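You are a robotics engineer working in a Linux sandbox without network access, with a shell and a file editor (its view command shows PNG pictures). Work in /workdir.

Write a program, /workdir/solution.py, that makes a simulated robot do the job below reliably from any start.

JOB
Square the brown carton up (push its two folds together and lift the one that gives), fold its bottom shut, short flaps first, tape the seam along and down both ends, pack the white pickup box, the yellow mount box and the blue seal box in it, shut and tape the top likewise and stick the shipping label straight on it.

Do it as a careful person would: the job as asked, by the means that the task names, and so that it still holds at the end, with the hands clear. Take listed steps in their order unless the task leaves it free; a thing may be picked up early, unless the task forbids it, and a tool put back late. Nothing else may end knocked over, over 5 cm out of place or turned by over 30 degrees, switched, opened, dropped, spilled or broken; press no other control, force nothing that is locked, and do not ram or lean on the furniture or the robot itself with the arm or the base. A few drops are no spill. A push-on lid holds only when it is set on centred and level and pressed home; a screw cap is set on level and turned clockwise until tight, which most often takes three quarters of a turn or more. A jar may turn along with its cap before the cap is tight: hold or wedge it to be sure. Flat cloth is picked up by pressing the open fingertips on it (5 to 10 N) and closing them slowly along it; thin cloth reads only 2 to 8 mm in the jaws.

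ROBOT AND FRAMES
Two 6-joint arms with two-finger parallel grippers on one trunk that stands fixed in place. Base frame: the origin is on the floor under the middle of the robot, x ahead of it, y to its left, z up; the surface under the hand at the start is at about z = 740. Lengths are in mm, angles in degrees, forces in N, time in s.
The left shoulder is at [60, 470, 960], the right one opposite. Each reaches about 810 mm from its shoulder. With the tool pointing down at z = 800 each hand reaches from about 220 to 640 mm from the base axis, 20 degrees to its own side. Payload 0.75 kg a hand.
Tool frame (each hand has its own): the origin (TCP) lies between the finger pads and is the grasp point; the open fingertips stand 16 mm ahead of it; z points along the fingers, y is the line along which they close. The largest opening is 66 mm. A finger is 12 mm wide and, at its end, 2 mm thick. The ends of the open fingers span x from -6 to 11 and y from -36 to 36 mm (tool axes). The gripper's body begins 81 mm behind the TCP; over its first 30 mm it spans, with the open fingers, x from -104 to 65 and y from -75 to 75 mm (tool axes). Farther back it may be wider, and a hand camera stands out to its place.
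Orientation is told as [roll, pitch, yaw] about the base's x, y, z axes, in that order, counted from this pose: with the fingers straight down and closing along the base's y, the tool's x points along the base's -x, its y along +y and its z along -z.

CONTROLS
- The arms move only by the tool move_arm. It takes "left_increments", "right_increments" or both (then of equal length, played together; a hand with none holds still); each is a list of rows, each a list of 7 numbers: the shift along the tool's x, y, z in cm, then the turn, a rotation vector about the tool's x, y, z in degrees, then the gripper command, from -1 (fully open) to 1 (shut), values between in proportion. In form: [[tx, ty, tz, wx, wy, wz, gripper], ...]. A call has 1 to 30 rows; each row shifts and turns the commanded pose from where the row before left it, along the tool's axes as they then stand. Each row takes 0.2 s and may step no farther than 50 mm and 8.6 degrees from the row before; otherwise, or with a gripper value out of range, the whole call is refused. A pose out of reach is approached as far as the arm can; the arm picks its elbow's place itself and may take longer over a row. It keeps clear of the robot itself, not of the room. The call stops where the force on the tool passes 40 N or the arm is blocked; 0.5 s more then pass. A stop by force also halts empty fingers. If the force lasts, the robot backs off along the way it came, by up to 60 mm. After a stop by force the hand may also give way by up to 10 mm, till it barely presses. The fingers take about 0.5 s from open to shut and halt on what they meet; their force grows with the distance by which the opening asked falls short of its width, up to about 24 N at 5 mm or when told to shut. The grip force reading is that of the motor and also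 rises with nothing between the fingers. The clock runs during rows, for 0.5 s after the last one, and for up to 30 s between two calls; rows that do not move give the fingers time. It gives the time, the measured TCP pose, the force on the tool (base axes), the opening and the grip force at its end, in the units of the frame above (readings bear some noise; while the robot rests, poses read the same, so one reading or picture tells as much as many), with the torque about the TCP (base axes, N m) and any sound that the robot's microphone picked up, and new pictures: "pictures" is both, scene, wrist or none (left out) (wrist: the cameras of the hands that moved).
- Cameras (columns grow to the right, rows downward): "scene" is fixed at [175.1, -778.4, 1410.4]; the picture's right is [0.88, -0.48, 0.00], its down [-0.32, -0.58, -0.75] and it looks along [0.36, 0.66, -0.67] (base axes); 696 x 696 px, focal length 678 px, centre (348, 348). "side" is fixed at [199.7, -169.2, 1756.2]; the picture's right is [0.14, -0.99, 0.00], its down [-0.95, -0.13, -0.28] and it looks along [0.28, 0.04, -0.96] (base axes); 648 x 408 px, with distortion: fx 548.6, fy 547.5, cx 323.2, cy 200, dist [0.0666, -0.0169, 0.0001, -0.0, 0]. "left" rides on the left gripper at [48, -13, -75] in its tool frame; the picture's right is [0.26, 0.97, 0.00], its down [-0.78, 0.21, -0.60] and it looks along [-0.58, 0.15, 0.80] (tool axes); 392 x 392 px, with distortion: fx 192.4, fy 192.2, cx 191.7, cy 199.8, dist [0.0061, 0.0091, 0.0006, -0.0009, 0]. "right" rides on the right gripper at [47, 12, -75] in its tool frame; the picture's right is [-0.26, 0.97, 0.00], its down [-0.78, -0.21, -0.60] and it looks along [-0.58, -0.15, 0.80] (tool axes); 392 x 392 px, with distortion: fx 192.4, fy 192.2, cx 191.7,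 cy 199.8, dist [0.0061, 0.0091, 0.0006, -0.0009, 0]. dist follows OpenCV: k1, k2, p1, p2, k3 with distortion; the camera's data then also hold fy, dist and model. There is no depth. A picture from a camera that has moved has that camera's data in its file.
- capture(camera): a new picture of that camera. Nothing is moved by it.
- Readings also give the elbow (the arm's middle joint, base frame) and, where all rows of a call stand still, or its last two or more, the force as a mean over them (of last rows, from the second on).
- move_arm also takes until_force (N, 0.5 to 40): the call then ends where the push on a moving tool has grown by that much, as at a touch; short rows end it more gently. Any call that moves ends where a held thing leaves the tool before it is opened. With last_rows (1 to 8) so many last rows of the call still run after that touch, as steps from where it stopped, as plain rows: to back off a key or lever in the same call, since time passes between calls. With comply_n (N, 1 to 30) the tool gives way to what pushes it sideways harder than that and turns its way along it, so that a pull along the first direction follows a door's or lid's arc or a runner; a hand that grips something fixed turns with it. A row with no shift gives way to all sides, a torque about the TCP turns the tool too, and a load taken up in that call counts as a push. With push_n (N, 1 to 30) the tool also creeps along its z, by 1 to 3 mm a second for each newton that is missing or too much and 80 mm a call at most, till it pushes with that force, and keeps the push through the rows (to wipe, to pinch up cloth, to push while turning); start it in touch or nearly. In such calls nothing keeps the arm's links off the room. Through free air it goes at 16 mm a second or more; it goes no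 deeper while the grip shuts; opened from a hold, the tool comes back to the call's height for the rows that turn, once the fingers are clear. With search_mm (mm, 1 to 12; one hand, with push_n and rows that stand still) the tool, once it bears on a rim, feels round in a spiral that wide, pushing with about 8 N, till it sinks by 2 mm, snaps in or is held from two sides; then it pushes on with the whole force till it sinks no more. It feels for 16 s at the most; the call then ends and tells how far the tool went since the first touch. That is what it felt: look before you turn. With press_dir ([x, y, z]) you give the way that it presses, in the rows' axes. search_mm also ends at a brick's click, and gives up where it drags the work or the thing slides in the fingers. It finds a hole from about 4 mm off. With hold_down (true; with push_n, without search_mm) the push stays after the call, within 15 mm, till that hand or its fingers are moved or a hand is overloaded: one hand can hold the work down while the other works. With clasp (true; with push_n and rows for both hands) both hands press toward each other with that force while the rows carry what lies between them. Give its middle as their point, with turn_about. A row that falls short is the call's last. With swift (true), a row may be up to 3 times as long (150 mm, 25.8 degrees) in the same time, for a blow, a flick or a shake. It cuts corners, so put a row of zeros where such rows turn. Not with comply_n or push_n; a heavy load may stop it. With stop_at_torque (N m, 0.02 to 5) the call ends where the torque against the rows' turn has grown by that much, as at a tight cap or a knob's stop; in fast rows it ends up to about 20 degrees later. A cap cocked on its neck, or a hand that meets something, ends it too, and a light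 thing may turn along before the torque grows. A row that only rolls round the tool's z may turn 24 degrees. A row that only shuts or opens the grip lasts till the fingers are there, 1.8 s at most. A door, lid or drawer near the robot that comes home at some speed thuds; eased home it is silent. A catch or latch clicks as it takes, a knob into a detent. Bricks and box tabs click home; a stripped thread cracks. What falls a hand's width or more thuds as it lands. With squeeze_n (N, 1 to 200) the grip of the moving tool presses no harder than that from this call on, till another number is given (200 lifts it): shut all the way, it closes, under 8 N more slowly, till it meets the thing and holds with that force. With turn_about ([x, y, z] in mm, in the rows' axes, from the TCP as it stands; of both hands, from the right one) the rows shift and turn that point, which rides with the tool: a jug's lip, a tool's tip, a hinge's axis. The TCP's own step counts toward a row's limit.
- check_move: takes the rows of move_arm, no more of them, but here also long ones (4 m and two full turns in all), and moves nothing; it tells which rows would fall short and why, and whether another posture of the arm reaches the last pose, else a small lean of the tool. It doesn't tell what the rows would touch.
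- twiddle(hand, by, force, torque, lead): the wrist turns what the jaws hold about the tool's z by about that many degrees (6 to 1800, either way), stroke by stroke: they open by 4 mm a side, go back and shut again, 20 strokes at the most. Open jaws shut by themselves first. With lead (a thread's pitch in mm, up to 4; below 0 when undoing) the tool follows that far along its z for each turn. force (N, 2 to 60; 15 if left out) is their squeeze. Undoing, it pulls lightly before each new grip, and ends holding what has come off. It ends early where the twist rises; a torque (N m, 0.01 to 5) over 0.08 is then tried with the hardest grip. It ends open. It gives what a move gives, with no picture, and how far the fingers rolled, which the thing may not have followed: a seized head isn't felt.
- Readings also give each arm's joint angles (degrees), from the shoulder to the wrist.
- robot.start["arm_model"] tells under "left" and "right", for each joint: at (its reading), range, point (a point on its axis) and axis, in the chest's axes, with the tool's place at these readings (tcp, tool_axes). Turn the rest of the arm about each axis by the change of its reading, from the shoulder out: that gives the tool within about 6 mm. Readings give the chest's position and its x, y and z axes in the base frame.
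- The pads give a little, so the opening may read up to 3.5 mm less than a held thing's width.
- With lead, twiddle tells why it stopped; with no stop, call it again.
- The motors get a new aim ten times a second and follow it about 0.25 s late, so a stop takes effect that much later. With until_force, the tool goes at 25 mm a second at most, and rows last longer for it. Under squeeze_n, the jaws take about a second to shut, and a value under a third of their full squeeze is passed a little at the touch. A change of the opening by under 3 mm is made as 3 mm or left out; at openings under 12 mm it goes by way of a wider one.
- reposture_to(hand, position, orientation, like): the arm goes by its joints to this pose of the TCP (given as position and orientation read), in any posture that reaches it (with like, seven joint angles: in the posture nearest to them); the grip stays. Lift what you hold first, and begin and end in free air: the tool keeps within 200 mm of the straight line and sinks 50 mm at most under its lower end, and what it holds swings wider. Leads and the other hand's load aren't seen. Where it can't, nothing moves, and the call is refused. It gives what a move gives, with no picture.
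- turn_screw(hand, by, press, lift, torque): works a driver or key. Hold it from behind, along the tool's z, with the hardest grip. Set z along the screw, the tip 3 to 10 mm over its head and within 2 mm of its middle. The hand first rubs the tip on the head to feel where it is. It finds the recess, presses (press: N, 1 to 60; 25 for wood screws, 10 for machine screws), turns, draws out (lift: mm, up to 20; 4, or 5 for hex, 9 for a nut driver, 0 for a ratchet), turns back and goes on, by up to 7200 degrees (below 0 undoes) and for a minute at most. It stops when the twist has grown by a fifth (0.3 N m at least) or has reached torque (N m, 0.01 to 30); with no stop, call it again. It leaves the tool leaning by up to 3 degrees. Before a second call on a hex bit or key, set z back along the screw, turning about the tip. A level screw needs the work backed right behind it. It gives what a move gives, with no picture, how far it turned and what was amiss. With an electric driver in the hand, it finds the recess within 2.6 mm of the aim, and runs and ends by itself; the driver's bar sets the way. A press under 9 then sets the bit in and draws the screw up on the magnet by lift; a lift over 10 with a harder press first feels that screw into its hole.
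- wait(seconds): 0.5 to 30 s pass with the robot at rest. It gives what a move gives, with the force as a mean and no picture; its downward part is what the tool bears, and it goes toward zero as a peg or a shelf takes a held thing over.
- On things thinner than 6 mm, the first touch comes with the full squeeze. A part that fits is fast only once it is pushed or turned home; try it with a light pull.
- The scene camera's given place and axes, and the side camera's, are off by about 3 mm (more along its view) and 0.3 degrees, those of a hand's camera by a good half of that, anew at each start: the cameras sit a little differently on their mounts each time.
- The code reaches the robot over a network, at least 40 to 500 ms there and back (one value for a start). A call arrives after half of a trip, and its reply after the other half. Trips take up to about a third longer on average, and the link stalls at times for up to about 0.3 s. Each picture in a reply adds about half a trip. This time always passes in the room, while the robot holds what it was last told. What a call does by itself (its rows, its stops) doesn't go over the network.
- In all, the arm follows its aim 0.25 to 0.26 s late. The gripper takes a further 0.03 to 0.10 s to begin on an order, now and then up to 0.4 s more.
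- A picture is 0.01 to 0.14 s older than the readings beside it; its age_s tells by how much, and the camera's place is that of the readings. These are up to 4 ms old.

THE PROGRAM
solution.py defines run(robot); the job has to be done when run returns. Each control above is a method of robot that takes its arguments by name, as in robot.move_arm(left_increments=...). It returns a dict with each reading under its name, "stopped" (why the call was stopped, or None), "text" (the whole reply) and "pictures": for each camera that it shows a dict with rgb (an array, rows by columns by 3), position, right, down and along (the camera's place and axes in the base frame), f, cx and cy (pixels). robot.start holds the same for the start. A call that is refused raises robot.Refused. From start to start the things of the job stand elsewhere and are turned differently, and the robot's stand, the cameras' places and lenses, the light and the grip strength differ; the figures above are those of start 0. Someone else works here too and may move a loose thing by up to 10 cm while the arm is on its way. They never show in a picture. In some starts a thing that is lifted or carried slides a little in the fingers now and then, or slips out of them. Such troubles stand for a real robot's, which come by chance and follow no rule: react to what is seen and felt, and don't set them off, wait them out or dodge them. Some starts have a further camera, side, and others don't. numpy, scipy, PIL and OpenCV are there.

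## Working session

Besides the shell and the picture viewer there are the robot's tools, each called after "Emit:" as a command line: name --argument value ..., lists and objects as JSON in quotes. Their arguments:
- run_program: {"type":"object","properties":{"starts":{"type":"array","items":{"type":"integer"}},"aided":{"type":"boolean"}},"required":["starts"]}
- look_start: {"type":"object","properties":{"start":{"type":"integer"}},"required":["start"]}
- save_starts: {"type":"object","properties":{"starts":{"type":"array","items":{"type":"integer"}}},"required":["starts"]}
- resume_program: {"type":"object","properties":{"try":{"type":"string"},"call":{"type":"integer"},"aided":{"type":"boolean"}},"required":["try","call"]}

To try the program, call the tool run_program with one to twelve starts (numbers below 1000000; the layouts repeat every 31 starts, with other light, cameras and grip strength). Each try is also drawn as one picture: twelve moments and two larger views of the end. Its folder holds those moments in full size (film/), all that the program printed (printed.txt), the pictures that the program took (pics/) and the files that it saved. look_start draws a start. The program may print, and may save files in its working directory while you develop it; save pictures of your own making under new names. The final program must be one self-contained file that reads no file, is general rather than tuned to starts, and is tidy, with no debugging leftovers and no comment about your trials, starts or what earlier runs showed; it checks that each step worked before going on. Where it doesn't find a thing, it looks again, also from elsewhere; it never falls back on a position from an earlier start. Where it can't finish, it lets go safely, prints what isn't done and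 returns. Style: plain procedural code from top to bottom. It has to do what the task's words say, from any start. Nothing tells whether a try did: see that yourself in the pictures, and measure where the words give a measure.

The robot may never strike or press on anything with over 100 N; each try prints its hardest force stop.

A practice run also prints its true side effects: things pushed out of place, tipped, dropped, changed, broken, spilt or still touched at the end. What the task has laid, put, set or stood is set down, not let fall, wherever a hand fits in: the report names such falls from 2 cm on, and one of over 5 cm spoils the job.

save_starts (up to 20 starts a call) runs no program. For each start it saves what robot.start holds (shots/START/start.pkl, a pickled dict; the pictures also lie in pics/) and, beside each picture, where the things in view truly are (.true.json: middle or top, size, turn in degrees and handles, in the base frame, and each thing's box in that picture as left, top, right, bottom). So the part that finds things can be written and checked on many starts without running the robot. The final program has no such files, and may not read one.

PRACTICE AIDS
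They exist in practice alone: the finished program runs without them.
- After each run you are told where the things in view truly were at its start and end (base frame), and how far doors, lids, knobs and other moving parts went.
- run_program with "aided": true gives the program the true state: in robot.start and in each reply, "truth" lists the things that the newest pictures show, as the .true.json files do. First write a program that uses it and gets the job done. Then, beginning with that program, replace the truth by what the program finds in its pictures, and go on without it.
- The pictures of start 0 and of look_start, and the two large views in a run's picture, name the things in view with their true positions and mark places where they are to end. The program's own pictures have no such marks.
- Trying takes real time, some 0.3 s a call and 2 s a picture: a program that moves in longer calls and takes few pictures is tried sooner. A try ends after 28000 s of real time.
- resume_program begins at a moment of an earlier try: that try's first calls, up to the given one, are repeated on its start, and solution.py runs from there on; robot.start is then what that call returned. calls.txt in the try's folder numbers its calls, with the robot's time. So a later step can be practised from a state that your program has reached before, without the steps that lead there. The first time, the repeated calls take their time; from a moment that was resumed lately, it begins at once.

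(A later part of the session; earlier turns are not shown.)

View /tmp/a.png

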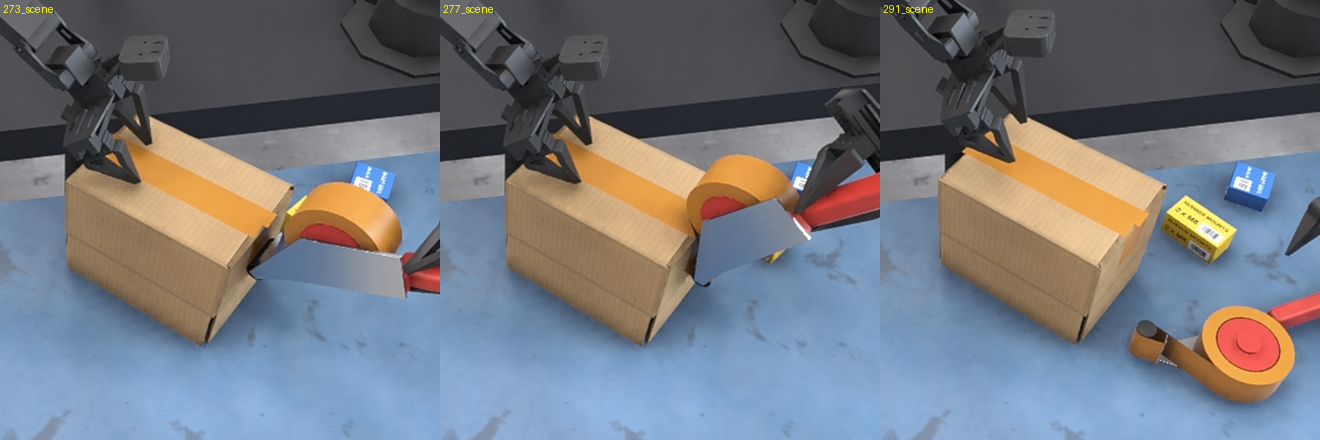

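```bash
cd /workdir; ls; ls dev; ls runs | tail -5; wc -l dev/*.py
```

```text
dev
pics
runs
shots
solution.py
start0
__pycache__
base.py
cal1.pkl
cal1.py
cal2.py
cal3.py
col.py
dry.py
fr.py
gun.py
kt.py
l
mont.py
mv.py
top.py
tp.py
vis.py
055_start10
056_start10
057_start10
058_start10
059_start10
   80 dev/base.py
   53 dev/cal1.py
   27 dev/cal2.py
   42 dev/cal3.py
   32 dev/col.py
   37 dev/dry.py
   19 dev/fr.py
   28 dev/gun.py
   96 dev/kt.py
   19 dev/mont.py
  207 dev/mv.py
   17 dev/top.py
   39 dev/tp.py
   62 dev/vis.py
  758 total
```

```bash
cd /workdir/dev; cat base.py col.py mv.py
```

```text
import numpy as np, cv2, json, pickle, os
from scipy.spatial.transform import Rotation as Rot
SIDES=('left','right')
SG={'left':-1.0,'right':1.0}
SH={'left':np.array([60.,470.,960.]),'right':np.array([60.,-470.,960.])}
DOWN=np.diag([-1.,1.,-1.])
LIM=np.array([[-175,175],[-104,70],[2,178],[-175,175],[-105,126],[-175,175]],float)
def rx(a): return Rot.from_euler('x',a,degrees=True).as_matrix()
def ry(a): return Rot.from_euler('y',a,degrees=True).as_matrix()
def rz(a): return Rot.from_euler('z',a,degrees=True).as_matrix()
def unit(v):
    v=np.asarray(v,float); return v/np.linalg.norm(v)
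def pose(p,R=np.eye(3)):
    T=np.eye(4); T[:3,:3]=R; T[:3,3]=p; return T
def inv(T): return pose(-T[:3,:3].T@T[:3,3],T[:3,:3].T)
def from_rpy(o): return Rot.from_euler('xyz',o,degrees=True).as_matrix()@DOWN
def to_rpy(R): return Rot.from_matrix(R@DOWN).as_euler('xyz',degrees=True)
def rotvec(R): return Rot.from_matrix(R).as_rotvec(degrees=True)
def rotm(w): return Rot.from_rotvec(w,degrees=True).as_matrix()
def axes(z,y):
    z=unit(z); y=np.asarray(y,float); y=unit(y-z*(y@z)); return np.column_stack([np.cross(y,z),y,z])
TOOL=np.array([[0,0,1.],[0,1,0],[-1,0,0]])
HAND=199.7
def chain(side,q):
    s=SG[side]
    R1=rz(s*q[0]); R2=R1@ry(q[1]); el=SH[side]+R2@[60,0,300.]
    R3=R2@ry(q[2]-90); wr=el+R3@[300.,0,0]
    R4=R3@rx(s*q[3]); R5=R4@ry(q[4]); R6=R5@rx(s*q[5])
    T=pose(wr+R6@[HAND,0,0],R6@TOOL)
    pts=[SH[side],SH[side],el,wr,wr,wr]
    ax=[s*R1[:,2],R1[:,1],R1[:,1],s*R3[:,0],R4[:,1],s*R5[:,0]]
    return T,np.array(pts),np.array(ax)
def fk(side,q): return chain(side,q)[0]
def jac(side,q):
    T,p,a=chain(side,q)
    return np.vstack([np.cross(a,T[:3,3]-p).T/1000,a.T])
def wrap(a): return (np.asarray(a)+180)%360-180
def ik(side,T,near=None):
    s=SG[side]
    d=T[:3,3]-HAND*T[:3,2]-SH[side]
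    yaw=np.degrees(np.arctan2(d[1],d[0])); r=np.hypot(d[0],d[1]); D=np.linalg.norm(d); a=np.hypot(60,300)
    if D>=a+300-0.5: return None
    up=np.degrees(np.arctan2(d[2],r))+np.degrees(np.arccos(np.clip((a*a+D*D-300**2)/(2*a*D),-1,1)))
    q2=np.degrees(np.arctan2(300,60))-up
    ex,ez=a*np.cos(np.radians(up)),a*np.sin(np.radians(up))
    pitch=-np.degrees(np.arctan2(d[2]-ez,r-ex))
    q3=pitch+90-q2
    M=(rz(yaw)@ry(pitch)).T@T[:3,:3]@TOOL.T
    b=np.degrees(np.arccos(np.clip(M[0,0],-1,1)))
    a4=np.degrees(np.arctan2(M[1,0],-M[2,0])); a6=np.degrees(np.arctan2(M[0,1],M[0,2]))
    c=[np.array([s*yaw,q2,q3,s*a4,b,s*a6]),np.array([s*yaw,q2,q3,s*wrap(a4+180),-b,s*wrap(a6+180)])]
    if near is None: return c[0] if abs(c[0][3])<125 else c[1]
    for q in c:
        q[3]=near[3]+wrap(q[3]-near[3]); q[5]=near[5]+wrap(q[5]-near[5])
    return min(c,key=lambda q:np.abs(q-near).sum())
def margin(q): return -99 if q is None else float(np.minimum(q-LIM[:,0],LIM[:,1]-q).min())
def q6(r,side):
    q=r[side+'_joint angles']; return np.array([q[0],q[1],q[3],q[4],q[5],q[6]],float)
def read_pose(r,side): return pose(r[side+'_position'],from_rpy(r[side+'_orientation']))
def blend(A,B,t): return pose(A[:3,3]+(B[:3,3]-A[:3,3])*t,A[:3,:3]@rotm(rotvec(A[:3,:3].T@B[:3,:3])*t))
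def project(cam,P):
    d=np.atleast_2d(P)-cam['position']
    z=d@cam['along']; x=d@cam['right']/z; y=d@cam['down']/z
    if 'dist' in cam:
        k1,k2,p1,p2,k3=cam['dist']; r2=x*x+y*y; g=1+r2*(k1+r2*(k2+r2*k3))
        x,y=x*g+2*p1*x*y+p2*(r2+2*x*x),y*g+p1*(r2+2*y*y)+2*p2*x*y
    return np.column_stack([cam['cx']+cam['f']*x,cam['cy']+cam.get('fy',cam['f'])*y])
def rays(cam,px):
    px=np.atleast_2d(np.asarray(px,float))
    K=np.array([[cam['f'],0,cam['cx']],[0,cam.get('fy',cam['f']),cam['cy']],[0,0,1]])
    n=cv2.undistortPoints(px.reshape(-1,1,2),K,np.asarray(cam.get('dist',np.zeros(5)),float)).reshape(-1,2)
    return n[:,:1]*cam['right']+n[:,1:]*cam['down']+cam['along']
def on_plane(cam,px,z):
    d=rays(cam,px); return cam['position']+d*((z-cam['position'][2])/d[:,2:3])
def load_cam(path):
    from PIL import Image
    c=json.load(open(path+'.json'))
    for k in ('position','right','down','along','dist'):
        if k in c: c[k]=np.array(c[k],float)
    c['rgb']=np.array(Image.open(path+'.png').convert('RGB')); return c
from base import *
def grid(lo,hi,gap=7):
    ax=[np.linspace(a,b,max(2,int(np.ceil((b-a)/gap))+1)) for a,b in zip(lo,hi)]
    P=np.array(np.meshgrid(*ax)).reshape(3,-1).T
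    return P[(np.isclose(P,lo)|np.isclose(P,hi)).sum(1)>=2]
BODY=np.vstack([grid((-43,-75,-102),(27,75,-81)),grid((36,-24,-95),(62,24,-68)),grid((-123,-33,-137),(-60,33,-93)),grid((-45,-32,-170),(28,32,-102),24),grid((-28,-28,-225),(28,28,-170),28)])
def fingers(opening):
    t=np.linspace(0,1,12)[:,None]; P=[]
    for a,b in (((-2.5,0,16),(-33,0,-50)),((9.5,0,16),(26,0,-50)),((-2.5,2,16),(-33,27,-50)),((9.5,2,16),(26,27,-50))):
        P.append(a+t*np.subtract(b,a)); P.append([[b[0],b[1],z] for z in (-58,-66,-74)])
    P=np.vstack(P)+[0,opening/2,0]
    return np.vstack([P,P*[1,-1,1]])
def apply(T,P): return np.asarray(P,float)@T[:3,:3].T+T[:3,3]
def solid(centre,size,R=np.eye(3)): return inv(pose(centre,R)),np.array(size,float)/2
def gap(P,solids):
    out=999.
    for F,h in solids:
        d=np.abs(apply(F,P))-h; out=min(out,(np.linalg.norm(np.maximum(d,0),axis=1)+np.minimum(d.max(1),0)).min())
    return out
PLATFORM=solid((-122,0,785),(600,1400,100)); TOP=solid((500,0,690),(2000,3000,100))
def clear(T,opening,solids): return gap(apply(T,np.vstack([BODY,fingers(opening)])),solids)
def things(truth,skip=()):
    return [solid(t['centre'],t['size'],rz(t['yaw'])) for n,t in truth.items() if 'centre' in t and 'size' in t and 'carton' not in n and n not in skip]
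def ring(c,r,h,n=14): return np.array([[c[0]+r*np.cos(a),c[1]+r*np.sin(a),z] for a in np.linspace(0,2*np.pi,n,endpoint=False) for z in (-h,0,h)])
GUNPTS=np.vstack([ring((141.5,-50.5),12,27,8),ring((37,7.5),55,27,24),grid((-153,-31,-14),(-22,-9,14),14),grid((90,-45,-29),(135,-25,29),14)])
def limb(side,q):
    T,p,a=chain(side,q); return np.vstack([np.linspace(p[2],p[3],16),np.linspace(p[1],p[2],12)])
def arms_gap(Tl,Tr,ol,orr,ql,qr,gun=None):
    from scipy.spatial import cKDTree
    A=np.vstack([BODY,fingers(ol)]+([] if gun is None else [apply(gun,GUNPTS)])); A=apply(Tl,A); B=apply(Tr,np.vstack([BODY,fingers(orr)])); a=limb('left',ql); b=limb('right',qr)
    d=lambda X,Y:cKDTree(X).query(Y)[0].min()
    return min(d(A,B),d(A,b)-30,d(B,a)-30,d(a,b)-60)
from col import *
S={}
LOG=[]
OFFS={5:([0.1,0.03,0.2,-0.35,0.07,-2.0],[-1.37,0.07,0.1,4.68,-0.15,-1.75]),10:([-1.33,-0.75,1.25,2.5,1.45,-0.4],[-0.24,-0.42,0.74,2.34,-1.99,0.89])}
try: START=int(os.getcwd().split('start')[-1].split('_')[0])
except ValueError: START=10
OFF={s:np.array(o) for s,o in zip(SIDES,OFFS.get(START%31,OFFS[10]))}
def note(r):
    for s in SIDES:
        if s+'_position' in r:
            S['Tr',s]=read_pose(r,s); q=ik(s,S['Tr',s],q6(r,s)); q=q6(r,s) if q is None or np.abs(q-q6(r,s)).max()>1.5 else q
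            S['q',s]=q+OFF[s]; S['T',s]=fk(s,S['q',s]); S['F',s]=np.array(r[s+'_force']); S['M',s]=np.array(r[s+'_torque']); S['open',s]=r[s+'_opening']
    if r.get('truth'): S['truth']={t['name']:t for t in r['truth']}
    if 'clock' in r: S['clock']=r['clock']
    return r
def init(robot,grip=None):
    S['robot']=robot; note(robot.start)
    if any(('T',s) not in S for s in SIDES): note(robot.wait(seconds=0.5))
    for s in SIDES:
        resync(s); S['grip',s]=-1.0 if S['open',s]>62 else 1.0
    if S.get('resume'):
        import glob
        L=pickle.load(open(sorted(glob.glob(f"/workdir/runs/{S['resume']}*"))[-1]+'/log.pkl','rb')); t=robot.start.get('clock',S['clock']-0.5)
        LOG.extend(l for l in L if l['r']['clock']<=t+0.4); l=LOG[-1]
        if not l['r']['stopped']:
            for s in SIDES:
                S["raw",s]=l["cmd"][s].copy(); S['qc',s]=ik(s,S['raw',s],S['q',s])+OFF[s]; S['cmd',s]=fk(s,S['qc',s])
        for s in SIDES: S['grip',s]=l.get('grip',{}).get(s,S['grip',s])
def resync(s):
    S['cmd',s]=S['T',s].copy(); S['qc',s]=S['q',s].copy(); S['raw',s]=S['Tr',s].copy()
def path(A,ways,step,turn):
    out=[]
    for B in ways:
        n=max(1,int(np.ceil(max(np.linalg.norm(B[:3,3]-A[:3,3])/step,np.linalg.norm(rotvec(A[:3,:3].T@B[:3,:3]))/turn))))
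        out+=[blend(A,B,(i+1)/n) for i in range(n)]; A=B
    return out
class Halt(Exception): pass
def move(left=None,right=None,gl=None,gr=None,step=30,turn=7,hold=0,ok=False,**kw):
    goals={'left':left,'right':right}; g={'left':gl,'right':gr}; P={}
    for s in SIDES:
        if g[s] is not None: S['grip',s]=g[s]
        if goals[s] is not None or g[s] is not None:
            w=goals[s] if goals[s] is not None else [S['cmd',s]]
            if isinstance(w,np.ndarray): w=[w]
            P[s]=path(S['cmd',s],w,step,turn)
    n=max(len(p) for p in P.values())+hold
    for s in P: P[s]=P[s]+[P[s][-1]]*(n-len(P[s]))
    for i in range(0,n,30):
        args={}
        for s in P:
            rows=[]
            for B in P[s][i:i+30]:
                q=ik(s,B,S['qc',s])
                if q is None or margin(q-OFF[s])<0: raise RuntimeError(f'{s} cannot reach {np.round(B[:3,3])} {q}')
                S['qc',s]=q; raw=fk(s,q-OFF[s]); D=inv(S['raw',s])@raw; S['raw',s]=raw; rows.append([*(D[:3,3]/10),*rotvec(D[:3,:3]),S['grip',s]]); S['cmd',s]=B
            args[s+'_increments']=[[float(x) for x in r] for r in rows]
        k=dict(kw)
        if i+30<n: k.pop('pictures',None)
        r=note(S['robot'].move_arm(**args,**k))
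        LOG.append({'cmd':{s:S['raw',s].copy() for s in SIDES},'grip':{s:S['grip',s] for s in SIDES},'r':{k:v for k,v in r.items() if k!='pictures'}})
        for key in r:
            if 'out of reach' in key: r['stopped']=LOG[-1]['r']['stopped']=key[:5]+str(r[key])
        if r['stopped']:
            print('STOP',r['stopped'][:110])
            for s in P: resync(s)
            if 'held thing' in r['stopped'] and S.get('again',0)<4 and not ok:
                S['again']=S.get('again',0)+1
                r=move(**{s:P[s][-1] for s in P},step=step,turn=turn,**kw); S['again']=0; return r
            if not ok and 'until_force' not in kw: raise Halt()
            break
    return r
def snap(cam):
    r=note(S['robot'].capture(camera=cam)); return r['pictures'][cam]
def wait(t): return note(S['robot'].wait(seconds=t))
def show(tag=''):
    print(tag,'t=%.1f'%S['clock'],*[f"{s[0]} p={np.round(S['T',s][:3,3])} e={np.round(S['cmd',s][:3,3]-S['T',s][:3,3])} F={np.round(S['F',s])} o={S['open',s]}" for s in SIDES])
def carton(tag=''):
    t=S.get('truth',{}); c=t.get('brown carton',{})
    print(tag,'carton',c.get('centre'),c.get('yaw'),c.get('tilt'),' '.join(n[13]+n.split()[3][0].upper()+'=%.1f'%v['now'] for n,v in sorted(t.items(),key=lambda x:x[0].split()[::-1]) if 'now' in v and (abs(v['now'])>0.4 and 'wall' not in n or 'left wall' in n or 'right wall' in n)),'back',t.get('brown carton back wall',{}).get('centre'))
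def save_log(): pickle.dump(LOG,open('log.pkl','wb'))
def tool(side,p,tilt=0,az=None,roll=0):
    """tool leaning by tilt from straight down toward azimuth az (default: away from the shoulder), then rolled"""
    p=np.asarray(p,float)
    if az is None: d=p-SH[side]; az=np.degrees(np.arctan2(d[1],d[0]))
    return pose(p,rz(az)@ry(-tilt)@DOWN@rz(roll))

def joint_ways(side,T,q=None):
    q0=S['qc',side]
    if q is None: q=ik(side,T)
    if q is None: raise RuntimeError(f'{side} cannot reach {np.round(T[:3,3])}')
    n=int(np.abs(q-q0).max()/5)+1
    return [fk(side,q0+(q-q0)*(i+1)/n) for i in range(n)]
def jmove(left=None,right=None,**kw):
    a={s:joint_ways(s,T) for s,T in (('left',left),('right',right)) if T is not None}
    return move(**a,step=45,turn=8,**kw)
def settle(n=2,tol=1.5,**goals):
    for k in range(n):
        a={}
        for s,T in goals.items():
            if np.linalg.norm(T[:3,3]-S['T',s][:3,3])>tol:
                a[s]=fk(s,S['qc',s]+ik(s,T,S['q',s])-S['q',s])
        if a: move(**a)
def goto(left=None,right=None,**kw):
    move(left=left,right=right,**kw)
    settle(**{s:(T if isinstance(T,np.ndarray) else T[-1]) for s,T in (('left',left),('right',right)) if T is not None})
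def shifted(T,d): return pose(T[:3,3]+d,T[:3,:3])
def print(*a):
    with open('log.txt','a') as f: f.write(' '.join(str(x) for x in a)+'\n')
def tip(side,p,tilt=0,az=None,roll=0,at=(0,0,16)):
    T=tool(side,p,tilt,az,roll); return shifted(T,-T[:3,:3]@np.array(at,float))

def guard(f):
    def run(robot):
        init(robot)
        try: f(robot)
        except Halt: show('halt'); snap('scene')
        except Exception:
            import traceback,sys; tb=traceback.extract_tb(sys.exc_info()[2]); print('ERROR',[(f.name,f.lineno) for f in tb[1:]],repr(sys.exc_info()[1]))
        save_log()
    return run
def lookat(side,eye,target,roll_dir):
    """tool pose whose camera is at eye and looks at target; the fingers' side of the picture leans toward roll_dir"""
    m=1 if side=='left' else -1; eye=np.array(eye,float)
    al=unit([-.58,.15*m,.8]); dn=unit(np.array([-1.,0,0])-al*(-al[0])); Rc=np.column_stack([np.cross(dn,al),dn,al])
    a=unit(np.array(target,float)-eye); d=np.array(roll_dir,float); d=unit(d-a*(d@a)); R=np.column_stack([np.cross(d,a),d,a])@Rc.T
    return pose(eye-R@[48,-13*m,-75],R)
def calib_pics(c,n=8,seed=1):
    rng=np.random.default_rng(seed); home=np.array([10,-10,90,0,90,10.])
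    move(right=joint_ways('right',None,home),step=45,turn=8)
    for side in SIDES:
        C=[]
        while len(C)<n:
            p=np.array([rng.uniform(c[0]-130,c[0]+20),c[1]-SG[side]*rng.uniform(-60,200),rng.uniform(900,1060)])
            tilt=rng.uniform(0,60); d=p-SH[side]; az=np.degrees(np.arctan2(d[1],d[0]))+rng.uniform(-50,50)
            T=tool(side,p,tilt,az,rng.uniform(-170,170)); q=ik(side,T)
            if margin(q)<10 or q[2]<25 or q[4]<20 or p[0]<280: continue
            camp=T[:3,3]+T[:3,:3]@[48,0,-75]; al=T[:3,:3]@[-.42,.12*-SG[side],.9]
            if unit(c-camp)@al<np.cos(np.radians(25)) or np.linalg.norm(c-camp)<230: continue
            C.append(q)
        for q in sorted(C,key=lambda q:q[5]):
            r=move(**{side:joint_ways(side,None,q)},step=45,turn=8,pictures='wrist'); LOG[-1]['pic']=r['pictures'][side]; LOG[-1]['side']=side
        move(**{side:joint_ways(side,None,home)},step=45,turn=8)
def place(p,z,y,at=(3.5,0,16)):
    R=axes(z,y); return pose(np.array(p,float)-R@np.array(at,float),R)
def tipat(side,at=(3.5,0,16)): return (S['T',side]@[*at,1])[:3]

KJ=np.array([70,230,350,55,200,10.])
def loaded(side,T,F,at=(3.5,0,16)):
    """command that holds the tool at T while it pushes with F at the point at"""
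    q=ik(side,T,S['qc',side]); F=np.array(F,float); M=np.cross(T[:3,:3]@np.array(at,float)/1000,F)
    return fk(side,q+np.degrees(jac(side,q).T@np.r_[F,M]/KJ))
BIAS=np.array([-2.,3.4,0])
def flat_frame():
    snap('scene'); t=S['truth']
    a=np.array(t['brown carton left wall']['pivot']); b=np.array(t['brown carton back wall']['pivot']); u=unit((b-a)*[1,1,0])
    p=a-150*u*np.cos(np.radians(t['brown carton left wall']['now']))+BIAS; p[2]=740; yaw=np.degrees(np.arctan2(u[1],u[0]))
    return pose(p,rz(yaw)),yaw

def park(side,name,to):
    t=S['truth'][name]; p=np.array(t['centre'])+BIAS; a=t['yaw']
    d=p-SH[side]; az=np.degrees(np.arctan2(d[1],d[0])); a=az+(a-az+90)%180-90
    B=lambda p,z:pose([p[0],p[1],z],rz(a)@DOWN); g='g'+side[0]
    jmove(**{side:B(p,850),g:-1}); goto(**{side:B(p,805)}); move(**{side:B(p,756)},step=10); move(**{g:1},hold=3,squeeze_n=12)
    move(**{side:[B(p,860),B(to,860)]}); move(**{side:B(to,756)},step=15); move(**{g:-1},hold=2,squeeze_n=200); move(**{side:B(to,870)})
np.set_printoptions(suppress=True,precision=1)

def hand_pts(side,T=None):
    return apply(S['T',side] if T is None else T,np.vstack([BODY,fingers(S['open',side])]))
def view(side,eye,target,solids=(),pic=True,joint=True):
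    """put that hand's camera at eye, looking at target, with the roll that has most room"""
    best=None; eye=np.array(eye,float); target=np.array(target,float)
    for a in range(-180,180,15):
        T=lookat(side,eye,target,rotm(unit(target-eye)*a)@[0,0,-1.]); q=ik(side,T)
        if margin(q)<5: continue
        c=clear(T,66,[PLATFORM,TOP,*solids]); sc=min(c,25)-np.abs(q-S['qc',side]).sum()/20
        if c>8 and (best is None or sc>best[0]): best=(sc,T)
    if best is None: print('no view',eye); return
    r=travel(side,best[1],solids)
    if pic: return snap(side)

def room(side,qa,qb,solids):
    """least clearance on the straight joint path"""
    other='left' if side=='right' else 'right'; n=int(np.abs(qb-qa).max()/6)+2; c=999
    for t in np.linspace(0,1,n)[1:]:
        q=qa+(qb-qa)*t; T=fk(side,q); P=np.vstack([BODY,fingers(S['open',side])])
        if side=='left' and S.get('gun') is not None: P=np.vstack([P,apply(S['gun'],GUNPTS)])
        Q={side:q,other:S['q',other]}; c=min(c,gap(apply(T,P),[PLATFORM,TOP,*solids]),gap(limb(side,q)[:16],solids)-30,arms_gap(fk('left',Q['left']),fk('right',Q['right']),S['open','left'],S['open','right'],Q['left'],Q['right'],S.get('gun')))
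    return c
def travel(side,T,solids,need=18,**kw):
    q0=S['qc',side]; q1=ik(side,T); A=S['cmd',side]; best=None
    need=min(need,room(side,q1,q1,solids)-2)
    def ups(T,q):
        back=unit((SH[side]-T[:3,3])*[1,1,0]); out=[]
        for d in ([0,0,60],[0,0,130],back*90+[0,0,90],back*200+[0,0,130]):
            r=ik(side,shifted(T,d),q)
            if margin(r)>2: out.append([r])
        return [[]]+out
    for w in sorted(([q0,*a,*b,q1] for a in ups(A,q0) for b in ups(T,q1)),key=lambda w:sum(np.abs(b-a).max() for a,b in zip(w,w[1:]))):
        c=min(room(side,a,b,solids) for a,b in zip(w,w[1:]))
        if best is None or c>best[0]: best=(c,w)
        if c>=need: break
    if best[0]<min(need,8): print('travel: tight',round(best[0]))
    ways=[]
    for a,b in zip(best[1],best[1][1:]):
        n=int(np.abs(b-a).max()/5)+1; ways+=[fk(side,a+(b-a)*(i+1)/n) for i in range(n)]
    return move(**{side:ways},step=45,turn=8,**kw)
def box_of(G,h=0): return solid(G[:3,3]+[0,0,-88+h/2],(228,158,184+h),G[:3,:3])
```

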